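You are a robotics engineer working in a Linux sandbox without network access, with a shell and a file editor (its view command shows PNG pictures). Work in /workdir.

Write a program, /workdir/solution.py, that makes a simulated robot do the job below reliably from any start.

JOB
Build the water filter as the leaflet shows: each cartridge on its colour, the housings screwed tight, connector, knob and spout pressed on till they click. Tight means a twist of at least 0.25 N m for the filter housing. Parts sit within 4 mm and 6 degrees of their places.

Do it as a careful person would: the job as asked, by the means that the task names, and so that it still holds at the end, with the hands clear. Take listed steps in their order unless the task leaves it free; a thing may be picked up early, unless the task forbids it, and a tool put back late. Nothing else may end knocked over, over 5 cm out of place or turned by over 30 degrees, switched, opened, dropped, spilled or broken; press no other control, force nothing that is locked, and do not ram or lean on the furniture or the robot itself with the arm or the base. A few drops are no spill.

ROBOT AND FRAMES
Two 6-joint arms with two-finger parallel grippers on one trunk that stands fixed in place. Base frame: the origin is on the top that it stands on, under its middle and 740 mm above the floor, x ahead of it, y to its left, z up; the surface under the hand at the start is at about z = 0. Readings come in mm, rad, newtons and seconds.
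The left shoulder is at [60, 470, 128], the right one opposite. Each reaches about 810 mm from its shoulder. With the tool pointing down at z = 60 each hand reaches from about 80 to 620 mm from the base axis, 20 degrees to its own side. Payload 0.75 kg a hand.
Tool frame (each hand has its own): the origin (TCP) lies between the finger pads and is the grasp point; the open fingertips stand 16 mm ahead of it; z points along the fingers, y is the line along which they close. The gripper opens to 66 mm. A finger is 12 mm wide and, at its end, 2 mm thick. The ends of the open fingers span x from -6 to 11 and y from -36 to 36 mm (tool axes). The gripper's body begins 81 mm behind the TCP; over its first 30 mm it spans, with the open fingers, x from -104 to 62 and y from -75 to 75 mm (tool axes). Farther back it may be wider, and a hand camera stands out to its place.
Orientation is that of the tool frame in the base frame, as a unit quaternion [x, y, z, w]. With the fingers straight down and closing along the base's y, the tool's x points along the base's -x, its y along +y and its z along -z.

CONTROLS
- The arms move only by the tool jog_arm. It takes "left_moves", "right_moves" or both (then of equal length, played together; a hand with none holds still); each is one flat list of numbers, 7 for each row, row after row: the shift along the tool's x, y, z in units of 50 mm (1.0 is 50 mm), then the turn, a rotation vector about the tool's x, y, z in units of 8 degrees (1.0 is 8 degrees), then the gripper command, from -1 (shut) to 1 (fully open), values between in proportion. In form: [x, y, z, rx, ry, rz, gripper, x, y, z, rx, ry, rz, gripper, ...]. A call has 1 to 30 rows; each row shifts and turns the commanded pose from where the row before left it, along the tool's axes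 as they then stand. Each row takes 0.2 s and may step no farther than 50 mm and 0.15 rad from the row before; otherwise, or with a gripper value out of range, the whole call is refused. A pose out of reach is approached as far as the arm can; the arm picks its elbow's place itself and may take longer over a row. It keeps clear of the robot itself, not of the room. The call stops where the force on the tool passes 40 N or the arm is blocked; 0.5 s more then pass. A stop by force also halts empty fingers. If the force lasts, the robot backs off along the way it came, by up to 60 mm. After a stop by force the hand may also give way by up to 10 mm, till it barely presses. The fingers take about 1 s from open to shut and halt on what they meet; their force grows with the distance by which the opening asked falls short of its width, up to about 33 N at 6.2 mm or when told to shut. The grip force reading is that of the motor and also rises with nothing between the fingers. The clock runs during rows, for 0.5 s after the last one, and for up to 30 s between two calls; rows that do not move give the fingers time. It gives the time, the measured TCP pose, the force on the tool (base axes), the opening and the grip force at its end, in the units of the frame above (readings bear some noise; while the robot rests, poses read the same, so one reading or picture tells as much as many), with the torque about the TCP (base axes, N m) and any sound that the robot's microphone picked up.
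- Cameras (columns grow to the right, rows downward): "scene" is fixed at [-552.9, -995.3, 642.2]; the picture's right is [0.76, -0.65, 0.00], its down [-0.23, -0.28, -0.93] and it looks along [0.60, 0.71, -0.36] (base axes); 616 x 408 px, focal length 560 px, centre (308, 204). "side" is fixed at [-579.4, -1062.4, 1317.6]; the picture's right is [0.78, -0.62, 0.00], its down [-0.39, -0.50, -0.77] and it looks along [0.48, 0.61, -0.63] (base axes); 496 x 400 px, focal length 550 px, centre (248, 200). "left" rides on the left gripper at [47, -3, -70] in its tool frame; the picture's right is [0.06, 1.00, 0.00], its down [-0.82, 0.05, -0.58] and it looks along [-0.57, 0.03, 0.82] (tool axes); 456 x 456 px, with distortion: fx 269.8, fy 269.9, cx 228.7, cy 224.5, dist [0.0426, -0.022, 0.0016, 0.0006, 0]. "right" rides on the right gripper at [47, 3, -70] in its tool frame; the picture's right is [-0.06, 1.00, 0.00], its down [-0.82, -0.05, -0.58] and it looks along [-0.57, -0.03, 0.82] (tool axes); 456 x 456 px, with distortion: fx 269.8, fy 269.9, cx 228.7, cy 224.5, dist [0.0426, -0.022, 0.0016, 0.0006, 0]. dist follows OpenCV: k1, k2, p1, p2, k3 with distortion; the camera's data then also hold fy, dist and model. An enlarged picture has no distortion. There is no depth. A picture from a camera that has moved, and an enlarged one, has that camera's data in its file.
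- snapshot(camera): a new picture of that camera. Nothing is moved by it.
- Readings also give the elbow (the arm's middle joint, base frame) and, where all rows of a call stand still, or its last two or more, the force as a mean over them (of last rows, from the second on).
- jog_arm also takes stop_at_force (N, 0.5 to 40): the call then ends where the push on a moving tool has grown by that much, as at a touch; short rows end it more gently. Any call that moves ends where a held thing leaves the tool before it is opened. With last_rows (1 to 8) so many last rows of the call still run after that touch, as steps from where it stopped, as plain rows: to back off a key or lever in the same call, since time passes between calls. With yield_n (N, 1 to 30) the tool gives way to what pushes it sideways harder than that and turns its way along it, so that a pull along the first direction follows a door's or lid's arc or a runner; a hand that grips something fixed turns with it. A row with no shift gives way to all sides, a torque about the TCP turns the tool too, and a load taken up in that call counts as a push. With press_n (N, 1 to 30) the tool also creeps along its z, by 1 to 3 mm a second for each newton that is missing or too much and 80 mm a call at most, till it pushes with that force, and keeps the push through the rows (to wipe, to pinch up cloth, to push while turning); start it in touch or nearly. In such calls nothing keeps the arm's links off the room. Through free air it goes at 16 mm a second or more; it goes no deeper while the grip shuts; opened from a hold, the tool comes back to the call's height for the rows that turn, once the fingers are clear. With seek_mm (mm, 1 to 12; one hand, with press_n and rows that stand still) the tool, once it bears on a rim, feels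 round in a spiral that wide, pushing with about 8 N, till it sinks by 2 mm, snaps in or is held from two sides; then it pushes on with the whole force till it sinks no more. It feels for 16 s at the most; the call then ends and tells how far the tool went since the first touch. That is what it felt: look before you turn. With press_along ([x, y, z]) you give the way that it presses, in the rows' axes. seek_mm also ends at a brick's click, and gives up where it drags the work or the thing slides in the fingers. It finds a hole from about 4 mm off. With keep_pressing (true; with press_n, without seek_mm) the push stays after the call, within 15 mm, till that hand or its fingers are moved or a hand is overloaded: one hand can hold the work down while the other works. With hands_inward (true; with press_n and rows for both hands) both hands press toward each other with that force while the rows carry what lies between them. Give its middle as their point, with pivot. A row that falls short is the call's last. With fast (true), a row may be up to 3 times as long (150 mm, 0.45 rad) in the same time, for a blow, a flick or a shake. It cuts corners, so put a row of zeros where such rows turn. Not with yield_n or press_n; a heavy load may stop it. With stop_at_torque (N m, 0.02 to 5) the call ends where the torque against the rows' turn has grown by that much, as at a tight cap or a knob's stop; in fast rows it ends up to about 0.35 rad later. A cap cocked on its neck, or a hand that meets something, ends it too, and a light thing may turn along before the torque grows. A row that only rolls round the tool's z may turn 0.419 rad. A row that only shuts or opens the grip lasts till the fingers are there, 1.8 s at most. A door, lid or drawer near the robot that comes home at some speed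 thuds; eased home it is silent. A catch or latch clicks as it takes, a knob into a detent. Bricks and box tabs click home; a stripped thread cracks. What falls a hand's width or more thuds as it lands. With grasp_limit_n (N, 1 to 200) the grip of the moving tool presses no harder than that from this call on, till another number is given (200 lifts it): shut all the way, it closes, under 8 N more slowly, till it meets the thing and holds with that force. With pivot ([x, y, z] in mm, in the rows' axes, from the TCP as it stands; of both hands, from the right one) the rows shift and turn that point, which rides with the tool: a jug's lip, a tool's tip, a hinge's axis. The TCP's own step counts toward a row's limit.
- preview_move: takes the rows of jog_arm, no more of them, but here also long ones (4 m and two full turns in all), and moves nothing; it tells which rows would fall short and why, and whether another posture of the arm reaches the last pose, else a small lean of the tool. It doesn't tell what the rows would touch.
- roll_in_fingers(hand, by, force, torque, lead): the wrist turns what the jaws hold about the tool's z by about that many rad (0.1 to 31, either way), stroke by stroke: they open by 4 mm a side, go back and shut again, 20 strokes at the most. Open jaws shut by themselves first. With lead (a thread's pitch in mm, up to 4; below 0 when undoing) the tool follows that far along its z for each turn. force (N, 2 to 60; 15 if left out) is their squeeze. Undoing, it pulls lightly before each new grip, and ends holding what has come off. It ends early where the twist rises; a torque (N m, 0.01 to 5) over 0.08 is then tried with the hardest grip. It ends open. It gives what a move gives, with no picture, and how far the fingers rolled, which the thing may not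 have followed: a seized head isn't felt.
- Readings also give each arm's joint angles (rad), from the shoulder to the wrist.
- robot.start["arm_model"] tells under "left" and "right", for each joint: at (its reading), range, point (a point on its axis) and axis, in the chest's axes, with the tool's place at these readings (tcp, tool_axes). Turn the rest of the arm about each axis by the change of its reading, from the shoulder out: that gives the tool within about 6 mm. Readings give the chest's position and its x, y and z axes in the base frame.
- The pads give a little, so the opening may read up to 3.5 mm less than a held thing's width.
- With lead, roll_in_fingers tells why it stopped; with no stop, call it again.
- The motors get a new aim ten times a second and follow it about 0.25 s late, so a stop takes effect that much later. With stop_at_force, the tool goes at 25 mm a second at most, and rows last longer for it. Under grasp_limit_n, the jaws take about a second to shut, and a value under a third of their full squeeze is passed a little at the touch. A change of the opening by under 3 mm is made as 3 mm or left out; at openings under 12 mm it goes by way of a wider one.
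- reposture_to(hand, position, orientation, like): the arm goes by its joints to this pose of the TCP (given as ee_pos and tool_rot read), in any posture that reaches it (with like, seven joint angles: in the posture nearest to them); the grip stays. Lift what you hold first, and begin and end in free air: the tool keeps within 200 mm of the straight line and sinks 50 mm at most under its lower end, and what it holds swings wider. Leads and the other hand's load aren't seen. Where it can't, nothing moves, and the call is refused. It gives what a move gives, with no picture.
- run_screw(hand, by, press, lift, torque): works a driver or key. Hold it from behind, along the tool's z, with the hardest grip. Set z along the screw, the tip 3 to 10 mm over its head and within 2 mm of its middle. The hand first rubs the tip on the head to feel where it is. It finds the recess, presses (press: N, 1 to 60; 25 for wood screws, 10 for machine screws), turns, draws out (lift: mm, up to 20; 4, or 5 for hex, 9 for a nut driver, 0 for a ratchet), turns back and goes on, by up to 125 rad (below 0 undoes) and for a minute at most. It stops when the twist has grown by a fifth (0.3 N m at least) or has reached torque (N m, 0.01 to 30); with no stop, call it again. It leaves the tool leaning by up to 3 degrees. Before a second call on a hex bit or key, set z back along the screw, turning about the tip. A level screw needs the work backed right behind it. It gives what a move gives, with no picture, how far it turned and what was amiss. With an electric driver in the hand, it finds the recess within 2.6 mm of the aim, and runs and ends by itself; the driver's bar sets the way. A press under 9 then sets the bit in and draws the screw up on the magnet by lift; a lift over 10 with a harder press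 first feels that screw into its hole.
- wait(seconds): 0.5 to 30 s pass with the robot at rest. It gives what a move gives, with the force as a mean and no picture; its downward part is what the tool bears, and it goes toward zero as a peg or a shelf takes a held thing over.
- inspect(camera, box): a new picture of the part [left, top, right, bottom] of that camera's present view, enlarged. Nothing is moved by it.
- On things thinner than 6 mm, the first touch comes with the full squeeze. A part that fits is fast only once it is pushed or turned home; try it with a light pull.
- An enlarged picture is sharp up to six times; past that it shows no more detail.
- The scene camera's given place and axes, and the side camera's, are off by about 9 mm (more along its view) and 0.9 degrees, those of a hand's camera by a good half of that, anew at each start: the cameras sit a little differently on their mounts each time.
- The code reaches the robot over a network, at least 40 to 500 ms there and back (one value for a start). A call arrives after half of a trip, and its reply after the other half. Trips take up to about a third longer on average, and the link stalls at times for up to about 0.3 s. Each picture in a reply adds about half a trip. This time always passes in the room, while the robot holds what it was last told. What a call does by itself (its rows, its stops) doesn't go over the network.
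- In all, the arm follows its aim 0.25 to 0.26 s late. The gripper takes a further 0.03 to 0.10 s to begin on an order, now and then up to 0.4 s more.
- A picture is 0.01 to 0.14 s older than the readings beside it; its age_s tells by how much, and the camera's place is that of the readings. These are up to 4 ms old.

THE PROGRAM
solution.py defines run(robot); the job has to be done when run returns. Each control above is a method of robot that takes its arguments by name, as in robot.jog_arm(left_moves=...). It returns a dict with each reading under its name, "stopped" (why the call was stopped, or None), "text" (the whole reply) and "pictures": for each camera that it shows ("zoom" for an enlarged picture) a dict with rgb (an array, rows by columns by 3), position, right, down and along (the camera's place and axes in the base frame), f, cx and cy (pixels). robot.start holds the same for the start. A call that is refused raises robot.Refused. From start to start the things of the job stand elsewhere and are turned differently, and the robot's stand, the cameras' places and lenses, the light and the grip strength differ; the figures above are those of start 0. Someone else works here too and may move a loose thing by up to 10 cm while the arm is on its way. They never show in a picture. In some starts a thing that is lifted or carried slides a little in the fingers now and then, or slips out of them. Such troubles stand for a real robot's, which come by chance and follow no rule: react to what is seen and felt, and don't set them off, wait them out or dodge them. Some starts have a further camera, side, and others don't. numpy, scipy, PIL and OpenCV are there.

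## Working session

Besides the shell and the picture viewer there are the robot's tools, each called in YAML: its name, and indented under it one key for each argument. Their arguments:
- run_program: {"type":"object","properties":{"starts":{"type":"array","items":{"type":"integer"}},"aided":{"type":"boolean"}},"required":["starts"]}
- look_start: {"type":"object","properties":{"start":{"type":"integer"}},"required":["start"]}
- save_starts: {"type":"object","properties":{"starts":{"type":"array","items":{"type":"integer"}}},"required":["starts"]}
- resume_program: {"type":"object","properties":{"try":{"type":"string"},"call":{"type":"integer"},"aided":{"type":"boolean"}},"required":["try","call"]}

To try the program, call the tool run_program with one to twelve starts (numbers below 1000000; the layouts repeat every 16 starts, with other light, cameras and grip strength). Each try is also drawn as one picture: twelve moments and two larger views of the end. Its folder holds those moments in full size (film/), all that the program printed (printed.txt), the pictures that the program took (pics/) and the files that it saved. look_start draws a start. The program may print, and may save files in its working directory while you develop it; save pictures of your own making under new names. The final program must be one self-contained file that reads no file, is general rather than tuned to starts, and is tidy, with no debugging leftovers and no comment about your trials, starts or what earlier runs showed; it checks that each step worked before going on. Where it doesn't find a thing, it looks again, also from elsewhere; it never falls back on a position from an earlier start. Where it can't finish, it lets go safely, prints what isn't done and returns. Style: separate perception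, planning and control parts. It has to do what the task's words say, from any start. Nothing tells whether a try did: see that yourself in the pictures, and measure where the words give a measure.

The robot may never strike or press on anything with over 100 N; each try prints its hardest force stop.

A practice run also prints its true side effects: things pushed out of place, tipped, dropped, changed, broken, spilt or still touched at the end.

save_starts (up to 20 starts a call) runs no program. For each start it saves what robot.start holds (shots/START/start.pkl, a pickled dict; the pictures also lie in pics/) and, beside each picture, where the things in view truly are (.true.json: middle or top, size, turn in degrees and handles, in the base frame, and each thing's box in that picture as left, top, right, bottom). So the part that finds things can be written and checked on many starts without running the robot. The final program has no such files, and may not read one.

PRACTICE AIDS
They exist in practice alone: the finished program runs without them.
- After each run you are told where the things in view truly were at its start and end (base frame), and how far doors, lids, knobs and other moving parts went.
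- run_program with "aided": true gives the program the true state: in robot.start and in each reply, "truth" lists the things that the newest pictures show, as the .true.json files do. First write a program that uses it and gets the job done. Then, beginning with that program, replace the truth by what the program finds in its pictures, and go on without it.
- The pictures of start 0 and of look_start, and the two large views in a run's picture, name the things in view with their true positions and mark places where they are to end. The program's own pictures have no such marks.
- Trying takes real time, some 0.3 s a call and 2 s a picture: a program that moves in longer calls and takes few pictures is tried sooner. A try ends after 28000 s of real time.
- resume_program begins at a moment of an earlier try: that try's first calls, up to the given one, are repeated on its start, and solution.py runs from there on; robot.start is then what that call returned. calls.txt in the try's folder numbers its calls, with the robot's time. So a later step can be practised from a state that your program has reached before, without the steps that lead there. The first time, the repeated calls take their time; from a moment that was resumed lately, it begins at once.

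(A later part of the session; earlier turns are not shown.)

```bash
cd /workdir; for s in 36 39; do echo "== $s"; awk '/STEP 0 /{f=1} f{print} /seated/{if(f)exit}' runs/039_start$s/trace.txt | cut -c1-200; done
```

```text
== 36
! STEP 0 call 69 t 164 real 391
!  plan sealing ring at [138. 298.] L slope 90 cost 6.7   
  > pick 69
  > approach 69
   track #31 True 0.74/0.48/98 0.34/0.33/49 0.70/0.48/98 d[0.1 0.4 0.1] r[-0.   0.1 -0. ] at [138.5 298.6  15.4] TRUE [139. 297.  17.] y-90 t0 z[14.0, 19.0]
      73 adv16.0 left68.8 off0.6 tw0.2 push-10(4) lag-0.1 lat1 w23.2
      74 adv16.0 left52.4 off0.7 tw0.6 push-0(4) lag-0.5 lat0 w23.2
      75 adv7.9 left44.7 off0.7 tw0.4 push-1(2) lag-0.2 lat2 w23.2
      76 adv3.7 left40.8 off0.8 tw0.2 push-0(3) lag-0.4 lat0 w23.2
      77 adv1.6 left39.4 off1.0 tw0.2 push0(4) lag-0.3 lat1 w23.2
      78 adv1.5 left37.7 off1.0 tw0.2 push-1(2) lag-0.5 lat1 w23.2
   track #32 True 0.77/0.56/191 d[ 0.1  0.1 -1. ] r[ 0.  -0.1  0. ] at [138.6 298.7  14.4] TRUE [139. 297.  17.] y-90 t0 z[14.0, 19.0]
      80 adv7.0 left32.2 off0.4 tw0.5 push0(3) lag0.0 lat1 w23.2
      81 adv7.0 left25.9 off0.9 tw0.5 push1(5) lag0.6 lat1 w23.2
      82 adv7.0 left18.3 off0.4 tw0.2 push-0(3) lag0.1 lat1 w23.2
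      83 adv7.0 left11.4 off0.8 tw0.1 push1(4) lag0.2 lat1 w23.2
      84 adv6.3 left5.0 off0.3 tw0.1 push0(3) lag0.1 lat1 w23.2
      85 adv2.8 left2.0 off0.4 tw0.1 push0(3) lag-0.2 lat0 w23.2
      86 adv1.5 left1.0 off0.6 tw0.2 push1(4) lag0.3 lat0 w23.2
      87 adv1.5 left-1.0 off0.4 tw0.2 push0(3) lag-0.1 lat1 w23.2
      89 adv7.0 left42.5 off3.8 tw0.8 push-9(5) lag5.1 lat1 w5.1
      90 adv9.0 left34.2 off2.3 tw0.7 push-9(5) lag5.9 lat1 w5.1
      91 adv15.7 left19.2 off0.5 tw0.4 push-1(4) lag6.5 lat0 w5.1
      92 adv19.2 left-0.5 off0.3 tw0.4 push0(4) lag6.0 lat1 w5.1
!   picked w5.1 grip 32.9
  > insert 92
  > hover 92
   track_base #33 True 0.71/0.84/169 0.71/0.84/169 d[0.3 0.4 0.1] r[-0.1 -0.2  0. ] at [229.7  17.9  29.1] TRUE [229.  16.  29.] y-92 t0 z[0.0, 58.0]
   track_load #33 True 0.97/0.00/88 d[0.4 0.2 0.1] r[-0.1  0.4 -0.1] at [227.4  41.2 120.9] TRUE [227.  39. 122.] y-63 t1 z[119.0, 126.0]
      95 adv14.0 left54.5 off2.8 tw3.1 push-12(2) lag-6.8 lat3 w5.1
      96 adv14.0 left40.3 off1.0 tw1.2 push0(2) lag-7.1 lat5 w5.1
      97 adv12.3 left28.8 off1.4 tw0.2 push-0(1) lag-6.2 lat4 w5.1
      98 adv6.0 left25.7 off0.3 tw0.6 push1(3) lag-3.3 lat2 w5.1
      99 adv4.3 left19.1 off0.9 tw0.2 push-1(0) lag-5.6 lat6 w5.1
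      100 adv1.5 left17.7 off1.1 tw0.4 push0(2) lag-5.4 lat4 w5.1
   track_base #34 True 0.70/0.83/118 d[-0.2  0.4 -0.2] r[ 0.  0. -0.] at [229.5  18.2  28.9] TRUE [229.  16.  29.] y-92 t0 z[0.0, 58.0]
   track_load #34 True 0.97/0.00/99 d[-0.  0. -0.] r[0.1 0.2 0. ] at [228.5  38.1  70.7] TRUE [228.  36.  72.] y-63 t8 z[65.0, 79.0]
  > enter 101
      102 adv2.5 left17.5 off2.9 tw0.5 push1(3) lag-3.3 lat1 w5.1
      103 adv2.5 left12.9 off0.7 tw0.2 push1(2) lag-5.5 lat2 w5.1
      104 adv2.5 left10.5 off0.7 tw0.2 push0(2) lag-5.4 lat3 w5.1
      105 adv1.9 left9.7 off0.3 tw0.4 push0(2) lag-4.2 lat1 w5.1
      106 adv1.5 left9.5 off0.3 tw0.5 push1(3) lag-3.0 lat1 w5.1
      107 adv1.5 left8.0 off1.1 tw0.6 push1(3) lag-3.0 lat1 w5.1
      108 adv1.5 left5.4 off0.3 tw0.2 push0(2) lag-4.0 lat1 w5.1
      109 adv2.0 left4.6 off0.2 tw0.2 push1(3) lag-2.8 lat1 w5.1
      110 adv2.0 left2.4 off0.2 tw0.3 push1(3) lag-3.0 lat1 w4.8
      111 adv1.5 left1.5 off1.2 tw0.2 push2(4) lag-2.4 lat1 w4.8
      112 adv1.5 left0.7 off1.2 tw0.2 push2(4) lag-1.8 lat2 w4.8
      113 adv0.0 left0.5 off1.2 tw0.2 push6(9) lag-2.0 lat3 w4.8
!   enter True left 0.5 push 6 call 113
  > release 113
      116 adv8.0 left83.5 off2.6 tw0.8 push-11(3) lag13.1 lat5 w22.3
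      117 adv9.2 left79.1 off12.2 tw1.8 push-11(3) lag17.9 lat1 w23.0
      118 adv12.7 left69.1 off1.4 tw0.6 push-11(3) lag20.7 lat1 w23.0
      119 adv20.7 left48.4 off1.6 tw0.2 push-0(3) lag20.6 lat0 w23.0
      120 adv37.3 left10.4 off1.3 tw0.2 push1(4) lag20.0 lat1 w23.0
      121 adv10.4 left0.7 off1.6 tw0.1 push0(4) lag20.7 lat3 w23.0
   track_base #35 True 0.60/0.76/136 d[-0.  -0.2  0.1] r[-0. -0. -0.] at [229.5  18.   28.9] TRUE [229.  16.  29.] y-92 t0 z[0.0, 58.0]
!   seated #35 False 0.54 vs 0.67 [ 0.4 -0.2  8.7] [17.8 14.5 -0.8] TRUE [229.  36.  46.] y-63 t19 z[32.0, 60.0]
== 39
! STEP 0 call 71 t 152 real 329
!  plan sealing ring at [403. 324.] L slope 90 cost 6.3   
  > pick 71
  > approach 71
   track #31 True 0.75/0.52/108 0.28/0.37/52 0.74/0.52/109 d[-1.   0.4  0.4] r[-0.1 -0.   0. ] at [402.4 324.3  15.9] TRUE [399. 326.  17.] y-88 t0 z[14.0, 19.0]
      75 adv16.0 left69.0 off0.3 tw0.4 push-11(3) lag0.4 lat1 w23.4
      76 adv16.0 left52.5 off0.6 tw0.4 push-0(3) lag-0.1 lat2 w23.4
      77 adv8.0 left44.2 off0.5 tw0.5 push0(3) lag-0.5 lat1 w23.4
      78 adv3.4 left40.5 off0.8 tw0.4 push0(3) lag-0.8 lat1 w23.4
      79 adv1.5 left39.2 off0.4 tw0.4 push-1(2) lag-0.6 lat1 w23.4
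      80 adv1.5 left36.2 off0.8 tw0.5 push-0(2) lag-2.1 lat2 w23.4
   track #32 True 0.88/0.62/213 d[-0.2 -0.  -0.5] r[-0.   0.1 -0. ] at [402.2 324.2  15.4] TRUE [399. 326.  17.] y-88 t0 z[14.0, 19.0]
      82 adv7.0 left30.1 off0.6 tw0.3 push0(2) lag-1.7 lat2 w23.4
      83 adv7.0 left23.4 off0.3 tw0.4 push0(3) lag-1.4 lat2 w23.4
      84 adv7.0 left16.6 off1.0 tw0.3 push0(2) lag-1.2 lat2 w23.4
      85 adv7.0 left9.5 off0.6 tw0.4 push0(3) lag-1.3 lat1 w23.4
      86 adv5.2 left4.5 off0.5 tw0.4 push-1(2) lag-1.0 lat2 w23.4
      87 adv2.5 left2.0 off0.8 tw0.4 push0(3) lag-1.0 lat1 w23.4
      88 adv1.5 left0.6 off0.8 tw0.4 push0(3) lag-0.9 lat1 w23.4
      90 adv7.0 left44.6 off3.4 tw0.8 push-13(1) lag9.6 lat4 w5.0
      91 adv7.4 left41.5 off3.6 tw0.7 push-9(5) lag14.0 lat1 w5.0
      92 adv9.8 left32.7 off1.0 tw0.6 push-10(4) lag14.9 lat0 w5.0
      93 adv16.9 left16.5 off0.7 tw0.5 push0(4) lag15.6 lat1 w5.0
      94 adv16.5 left0.3 off1.6 tw0.3 push1(5) lag15.9 lat0 w5.0
!   picked w5.0 grip 33.1
  > insert 94
  > hover 94
   track_base #33 True 0.79/0.81/130 0.78/0.81/130 d[-0.3  0.1  0. ] r[-0.1 -0.1 -0. ] at [278.8  70.7  29. ] TRUE [277.  73.  29.] y-91 t0 z[0.0, 58.0]
   track_load #33 True 0.79/0.00/101 d[-0.1 -0.6 -0.3] r[ 1.3 -0.1 -0. ] at [276.   95.4 119.9] TRUE [274.  98. 123.] y-62 t1 z[120.0, 126.0]
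      97 adv14.0 left58.5 off2.4 tw3.9 push-12(2) lag-3.3 lat1 w5.0
      98 adv14.0 left44.3 off1.1 tw1.1 push-10(4) lag-3.5 lat1 w5.0
      99 adv14.0 left30.4 off0.4 tw0.5 push-0(4) lag-3.4 lat2 w5.0
      100 adv7.0 left23.9 off0.9 tw0.4 push-0(3) lag-3.0 lat2 w5.0
      101 adv3.3 left20.1 off0.2 tw0.4 push-1(2) lag-3.5 lat1 w5.0
      102 adv1.5 left18.6 off0.7 tw0.4 push-1(2) lag-3.4 lat1 w5.0
      103 adv1.5 left16.5 off1.4 tw0.4 push-0(2) lag-4.0 lat2 w5.0
   track_base #34 True 0.73/0.85/90 d[-0.1  0.4 -0.2] r[ 0. -0. -0.] at [278.8  71.1  28.9] TRUE [277.  73.  29.] y-91 t0 z[0.0, 58.0]
   track_load #34 True 0.79/0.00/107 d[-0. -0. -0.] r[ 0.1  0.1 -0. ] at [280.1  90.4  69.3] TRUE [278.  93.  73.] y-62 t9 z[65.0, 80.0]
  > enter 104
      105 adv2.5 left15.0 off0.6 tw0.4 push1(4) lag-3.2 lat1 w5.0
      106 adv2.5 left12.6 off0.6 tw0.5 push0(3) lag-3.1 lat1 w5.0
      107 adv2.5 left10.8 off0.4 tw0.4 push0(3) lag-2.4 lat2 w5.0
      108 adv2.1 left8.4 off0.5 tw0.4 push0(3) lag-2.8 lat2 w5.0
      109 adv1.5 left6.4 off0.8 tw0.3 push-0(3) lag-3.3 lat2 w5.0
      110 adv0.0 left6.1 off0.9 tw0.4 push0(3) lag-3.5 lat2 w5.0
      111 adv0.0 left5.9 off0.9 tw0.4 push-1(2) lag-3.7 lat2 w5.0
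      112 adv0.0 left5.6 off0.9 tw0.4 push-1(2) lag-4.0 lat1 w5.0
      113 adv0.0 left3.5 off1.3 tw0.7 push-3(-0) lag-6.1 lat5 w5.0
      114 adv0.0 left3.2 off1.3 tw0.4 push-1(2) lag-6.4 lat3 w5.0
      115 adv0.0 left3.3 off1.2 tw0.5 push-3(-0) lag-6.3 lat7 w5.0
      116 adv1.8 left2.2 off3.0 tw0.5 push-1(2) lag-5.6 lat4 w5.0
      117 adv1.5 left1.4 off2.1 tw0.4 push-1(2) lag-4.9 lat3 w5.0
      118 adv1.5 left-0.9 off1.0 tw0.1 push-2(1) lag-5.7 lat6 w5.0
      119 adv0.0 left-1.4 off1.2 tw0.1 push-0(3) lag-6.2 lat7 w5.0
      120 adv0.0 left-1.5 off1.2 tw0.1 push-1(2) lag-6.3 lat7 w5.0
      121 adv0.0 left-1.6 off1.2 tw0.1 push-0(2) lag-6.4 lat4 w5.0
      122 adv0.0 left-1.7 off1.2 tw0.4 push1(3) lag-6.5 lat6 w5.0
      123 adv0.0 left-1.8 off1.2 tw0.4 push-1(1) lag-6.6 lat4 w5.0
      124 adv0.0 left-1.8 off1.1 tw0.6 push-0(3) lag-6.6 lat6 w5.0
!   enter True left -1.8 push -0 call 124
  > release 124
      126 adv8.0 left83.7 off4.8 tw1.1 push-11(3) lag12.4 lat4 w23.0
      127 adv9.0 left80.2 off3.1 tw1.0 push-10(4) lag17.9 lat2 w23.0
      128 adv11.9 left70.6 off0.2 tw0.5 push-10(4) lag20.1 lat1 w23.0
      129 adv19.5 left48.7 off2.4 tw0.4 push-0(4) lag17.8 lat1 w23.0
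      130 adv37.1 left10.5 off1.7 tw0.5 push-0(4) lag16.6 lat0 w23.0
      131 adv10.5 left1.7 off1.1 tw0.7 push1(5) lag18.4 lat1 w23.0
   track_base #35 True 0.62/0.87/131 d[ 0.1 -0.3  0.1] r[-0.1  0.  -0. ] at [278.9  70.8  29. ] TRUE [277.  73.  29.] y-91 t0 z[0.0, 58.0]
!   seated #35 False 0.86 vs 0.87 [0.4 0.4 6. ] [ 4.5 -3.9 -0. ] TRUE [277.  93.  44.] y-64 t16 z[34.0, 55.0]
```

```bash
cd /workdir/dev; python3 replay.py 039_start39 32 33 34 35 36 40 > /dev/null; cp /tmp/m.png /tmp/n.png
```

```text
(no output)
```

View /tmp/n.png

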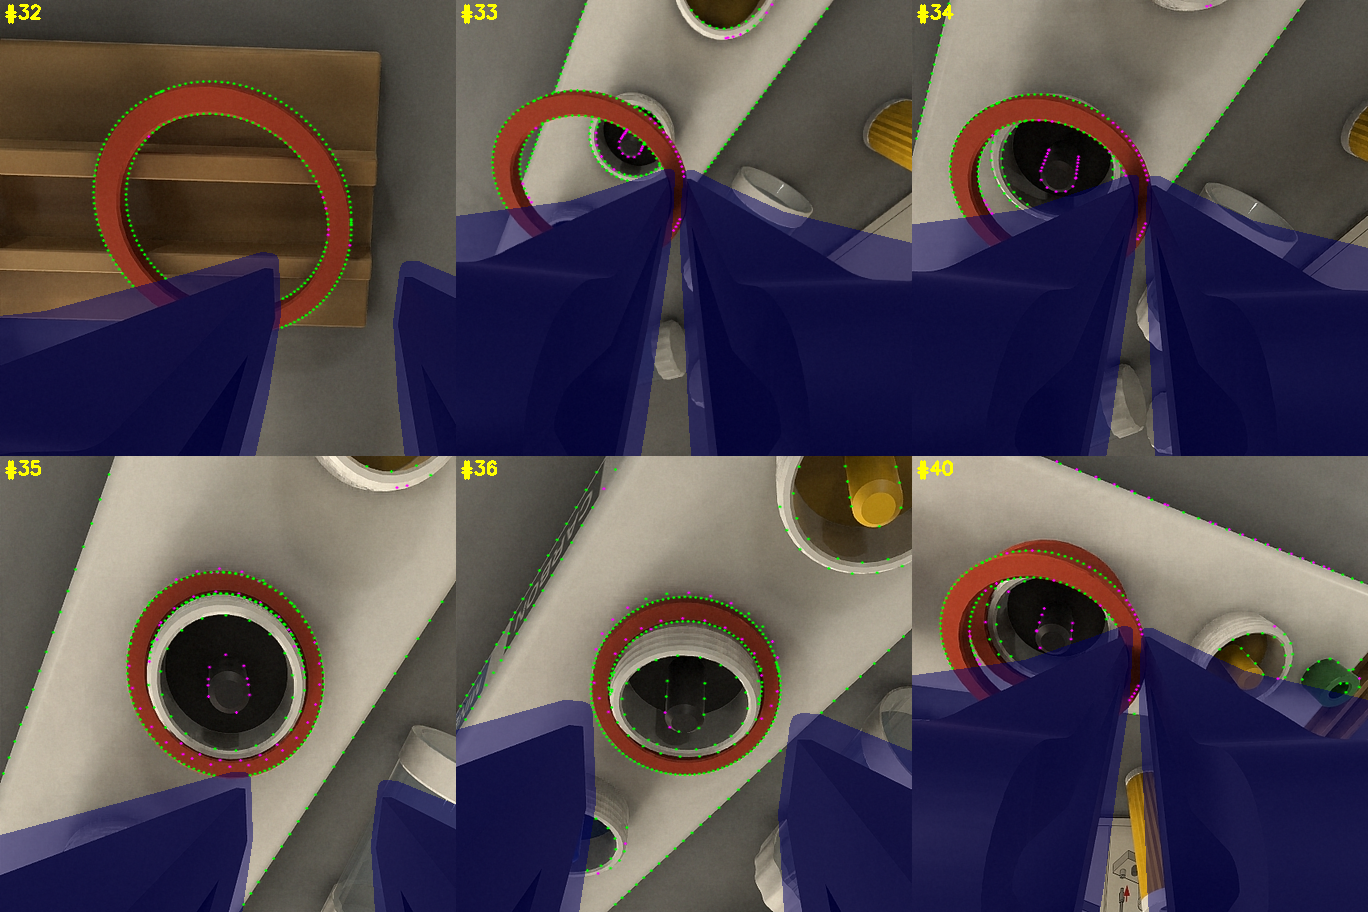

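```bash
cd /workdir; for s in 33 43 47; do echo "== $s"; grep -a -m1 -B9 "end of its reach" runs/039_start$s/trace.txt | cut -c1-170; done; echo; grep -a -m1 -B75 "follow its aim" runs/039_start43/trace.txt | cut -c1-170 | awk 'NR<16 || NR%9==0'; grep -a -m1 -B75 "follow its aim" runs/039_start47/trace.txt | cut -c1-170 | awk 'NR<12 || NR%9==0'; grep -a "plan" runs/039_start33/trace.txt runs/039_start47/trace.txt | cut -c24-120
```

```text
== 33
      112 adv2.0 left3.9 off1.3 tw0.3 push4(3) lag-7.3 lat4 w5.0
      113 adv2.0 left-0.3 off0.7 tw0.2 push5(4) lag-9.5 lat10 w5.0
      114 adv0.0 left-1.9 off0.5 tw0.2 push4(3) lag-11.1 lat11 w5.0
!   enter True left -1.9 push 4 call 114
  > release 114
      117 adv8.0 left80.9 off1.0 tw0.2 push-11(3) lag14.0 lat9 w23.0
      118 adv11.3 left64.6 off2.0 tw0.4 push-10(4) lag9.0 lat13 w23.0
      119 adv24.3 left40.5 off1.3 tw0.4 push-0(3) lag9.3 lat13 w23.0
      119 adv40.5 left40.5 off1.3 tw0.4 push-0(3) lag9.3 lat13 w23.0
! TROUBLE sealing ring: the arm is at the end of its reach call 119
== 43
      149 adv7.0 left17.1 off0.9 tw0.4 push-2(2) lag105.6 lat1 w22.9
      150 adv7.0 left17.1 off0.9 tw0.4 push-2(2) lag112.6 lat1 w22.9
      151 adv7.0 left17.0 off1.0 tw0.4 push-2(2) lag119.5 lat0 w22.9
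      152 adv7.0 left17.0 off1.0 tw0.4 push-1(3) lag126.5 lat1 w22.9
      153 adv7.0 left16.9 off1.0 tw0.4 push-1(3) lag133.4 lat1 w22.9
      154 adv7.0 left15.9 off0.3 tw0.4 push-1(3) lag139.4 lat1 w23.0
      155 adv7.0 left13.8 off0.6 tw0.2 push-1(3) lag144.3 lat2 w22.9
      156 adv7.0 left12.2 off0.5 tw0.3 push-1(3) lag149.7 lat1 w23.0
      156 adv6.7 left12.2 off0.5 tw0.3 push-1(3) lag149.7 lat1 w23.0
! TROUBLE sealing ring: the arm is at the end of its reach call 156
== 47
      157 adv7.0 left37.9 off1.0 tw0.3 push-1(1) lag123.7 lat1 w22.9
      158 adv7.0 left37.9 off1.0 tw0.3 push-3(-0) lag130.7 lat1 w22.9
      159 adv7.0 left37.9 off1.0 tw0.3 push-3(-0) lag137.7 lat0 w22.9
      160 adv7.0 left37.9 off1.0 tw0.3 push-1(2) lag144.7 lat0 w22.9
      161 adv7.0 left37.9 off1.0 tw0.3 push-2(1) lag151.7 lat1 w22.9
      162 adv7.0 left37.9 off1.0 tw0.3 push-1(1) lag158.7 lat0 w22.9
      163 adv7.0 left37.9 off1.0 tw0.3 push-1(2) lag165.7 lat1 w22.9
      164 adv7.0 left37.9 off1.0 tw0.3 push-2(1) lag172.7 lat1 w22.9
      164 adv7.0 left37.9 off1.0 tw0.3 push-2(1) lag172.7 lat1 w22.9
! TROUBLE sealing ring: the arm is at the end of its reach call 164

      1010 adv9.1 left45.1 off0.8 tw0.2 push0(3) lag1.4 lat1 w36.9
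      1011 adv3.9 left41.4 off0.5 tw0.2 push0(4) lag1.6 lat1 w36.9
      1012 adv1.9 left39.5 off0.3 tw0.2 push1(4) lag1.5 lat1 w36.9
      1013 adv1.5 left37.8 off0.5 tw0.2 push-0(3) lag1.3 lat0 w36.9
   track #92 True 0.84/0.78/165 d[-0.1 -0.   0.1] r[-0.   0.1  0.1] at [ 140.7 -267.4    8.7] TRUE [ 137. -266.   10.] y-141 t90 z[0.0, 19.0]
      1015 adv7.0 left30.6 off0.1 tw0.4 push0(3) lag1.3 lat1 w36.9
      1016 adv7.0 left24.4 off0.3 tw0.4 push-1(3) lag2.1 lat1 w36.9
      1017 adv7.0 left21.2 off0.1 tw0.4 push-0(3) lag5.9 lat3 w36.9
      1018 adv7.0 left21.0 off0.3 tw0.4 push-0(3) lag12.7 lat2 w36.9
      1019 adv7.0 left21.0 off0.4 tw0.4 push0(3) lag19.7 lat1 w36.9
      1020 adv7.0 left20.9 off0.6 tw0.3 push-0(3) lag26.6 lat2 w36.9
      1021 adv7.0 left20.4 off0.7 tw0.3 push-1(2) lag33.1 lat1 w36.9
      1022 adv7.0 left20.3 off0.8 tw0.3 push0(3) lag40.0 lat1 w36.9
      1023 adv7.0 left20.4 off0.9 tw0.3 push-0(3) lag47.1 lat0 w36.9
      1024 adv7.0 left20.3 off1.0 tw0.3 push-0(3) lag54.0 lat1 w36.9
      1027 adv7.0 left20.1 off1.5 tw0.3 push-1(2) lag74.8 lat0 w36.9
      1036 adv7.0 left19.7 off2.1 tw0.2 push-2(1) lag137.4 lat0 w36.9
      1045 adv7.0 left19.5 off2.4 tw0.2 push-2(2) lag200.2 lat1 w36.9
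      1054 adv7.0 left18.8 off2.4 tw0.3 push-1(2) lag262.5 lat1 w36.9
      1063 adv7.0 left18.6 off2.3 tw0.3 push-1(2) lag325.3 lat1 w36.9
      1072 adv7.0 left18.5 off2.3 tw0.3 push-2(2) lag388.2 lat1 w36.9
      1081 adv7.0 left18.5 off2.3 tw0.3 push-2(1) lag451.2 lat1 w36.9
! STEP 8 call 691 t 820 real 1332
!  plan filter housing at [  88. -319.] R slope 20 cost 7.3   STAGE [365. 145.   0.] up 1
  > pick 691
  > approach 691
   track #75 True 0.80/0.69/134 0.80/0.69/134 0.45/0.59/124 0.03/0.60/74 d[-0.  -0.9 -1.1] r[-0.   0.   0.1] at [  88.3 -319.8   27.1] TRUE [  96. -317.   28.] y-19 t90 z
      694 adv16.0 left69.7 off1.1 tw0.3 push-11(3) lag-0.2 lat0 w65.5
      695 adv16.0 left53.6 off0.7 tw0.4 push0(3) lag-0.3 lat0 w65.5
      696 adv8.6 left46.0 off0.5 tw0.3 push0(4) lag0.6 lat1 w65.5
      697 adv4.4 left42.4 off0.5 tw0.2 push0(3) lag1.4 lat1 w65.5
      698 adv2.4 left42.0 off0.5 tw0.2 push0(3) lag3.4 lat1 w65.5
      699 adv2.2 left41.9 off0.4 tw0.3 push-1(3) lag5.5 lat1 w65.5
      706 adv1.9 left41.5 off0.3 tw0.4 push-2(1) lag19.3 lat1 w65.5
      715 adv1.6 left40.8 off0.5 tw0.4 push-2(1) lag34.1 lat0 w65.5
      724 adv1.5 left40.6 off0.7 tw0.5 push-2(1) lag47.5 lat1 w65.5
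      733 adv1.5 left39.5 off0.9 tw0.2 push-2(1) lag59.9 lat3 w65.5
      742 adv1.5 left39.3 off0.5 tw0.2 push-2(1) lag73.3 lat2 w65.5
      751 adv1.5 left39.1 off0.5 tw0.2 push-3(-0) lag86.5 lat1 w65.5
      760 adv1.5 left38.9 off0.7 tw0.0 push-4(-1) lag99.8 lat1 w65.5
txt:!  plan sealing ring at [344. 241.] L slope 90 cost 6.6   
txt:!  plan sealing ring at [257. 264.] L slope 90 cost 6.7   
txt:!  plan sealing ring at [169. 288.] L slope 90 cost 6.9   
txt:!  plan sealing ring at [368. 330.] L slope 90 cost 6.3   
txt:!  plan sealing ring at [191. 362.] L slope 90 cost 6.6   
txt:!  plan sealing ring at [280. 346.] L slope 90 cost 6.8   
txt:!  plan sealing ring at [191. 363.] L slope 90 cost 6.8   
txt:!  plan carbon cartridge at [542. 417.] L slope 90 cost 0.2   
txt:!  plan sediment cartridge at [338. 197.] L slope 75 cost 0.4   
txt:!  plan mineral cartridge at [373. 123.] L slope 90 cost 0.2   
txt:!  plan filter housing at [ 265. -273.] R slope 20 cost 1.4 f  
txt:!  plan filter housing at [  45. -210.] R slope 10 cost 1.8 f  
txt:!  plan filter housing at [  88. -319.] R slope 20 cost 7.3   STAGE [365. 145.   0.] up 1
txt:!  plan filter housing at [  88. -320.] R slope 10 cost 8.0   STAGE [365. 145.   0.] up 1
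txt:!  plan filter housing at [  88. -320.] R slope -0 cost 8.9   STAGE [365. 145.   0.] up 1
txt:!  plan filter housing at [  89. -320.] R slope 10 cost 8.8 f  STAGE [409.2  50.5  28.3] up 0
txt:!  plan filter housing at [  88. -319.] R slope 30 cost 8.0   STAGE [320. 190.   0.] up 1
txt:!  plan filter housing at [  88. -320.] R slope 20 cost 8.9 f  STAGE [409.2 110.5  28.3] up 0
txt:!  plan filter housing at [  88. -319.] R slope -0 cost 8.7 f  STAGE [420.5 -79.2  28.3] up 0
```

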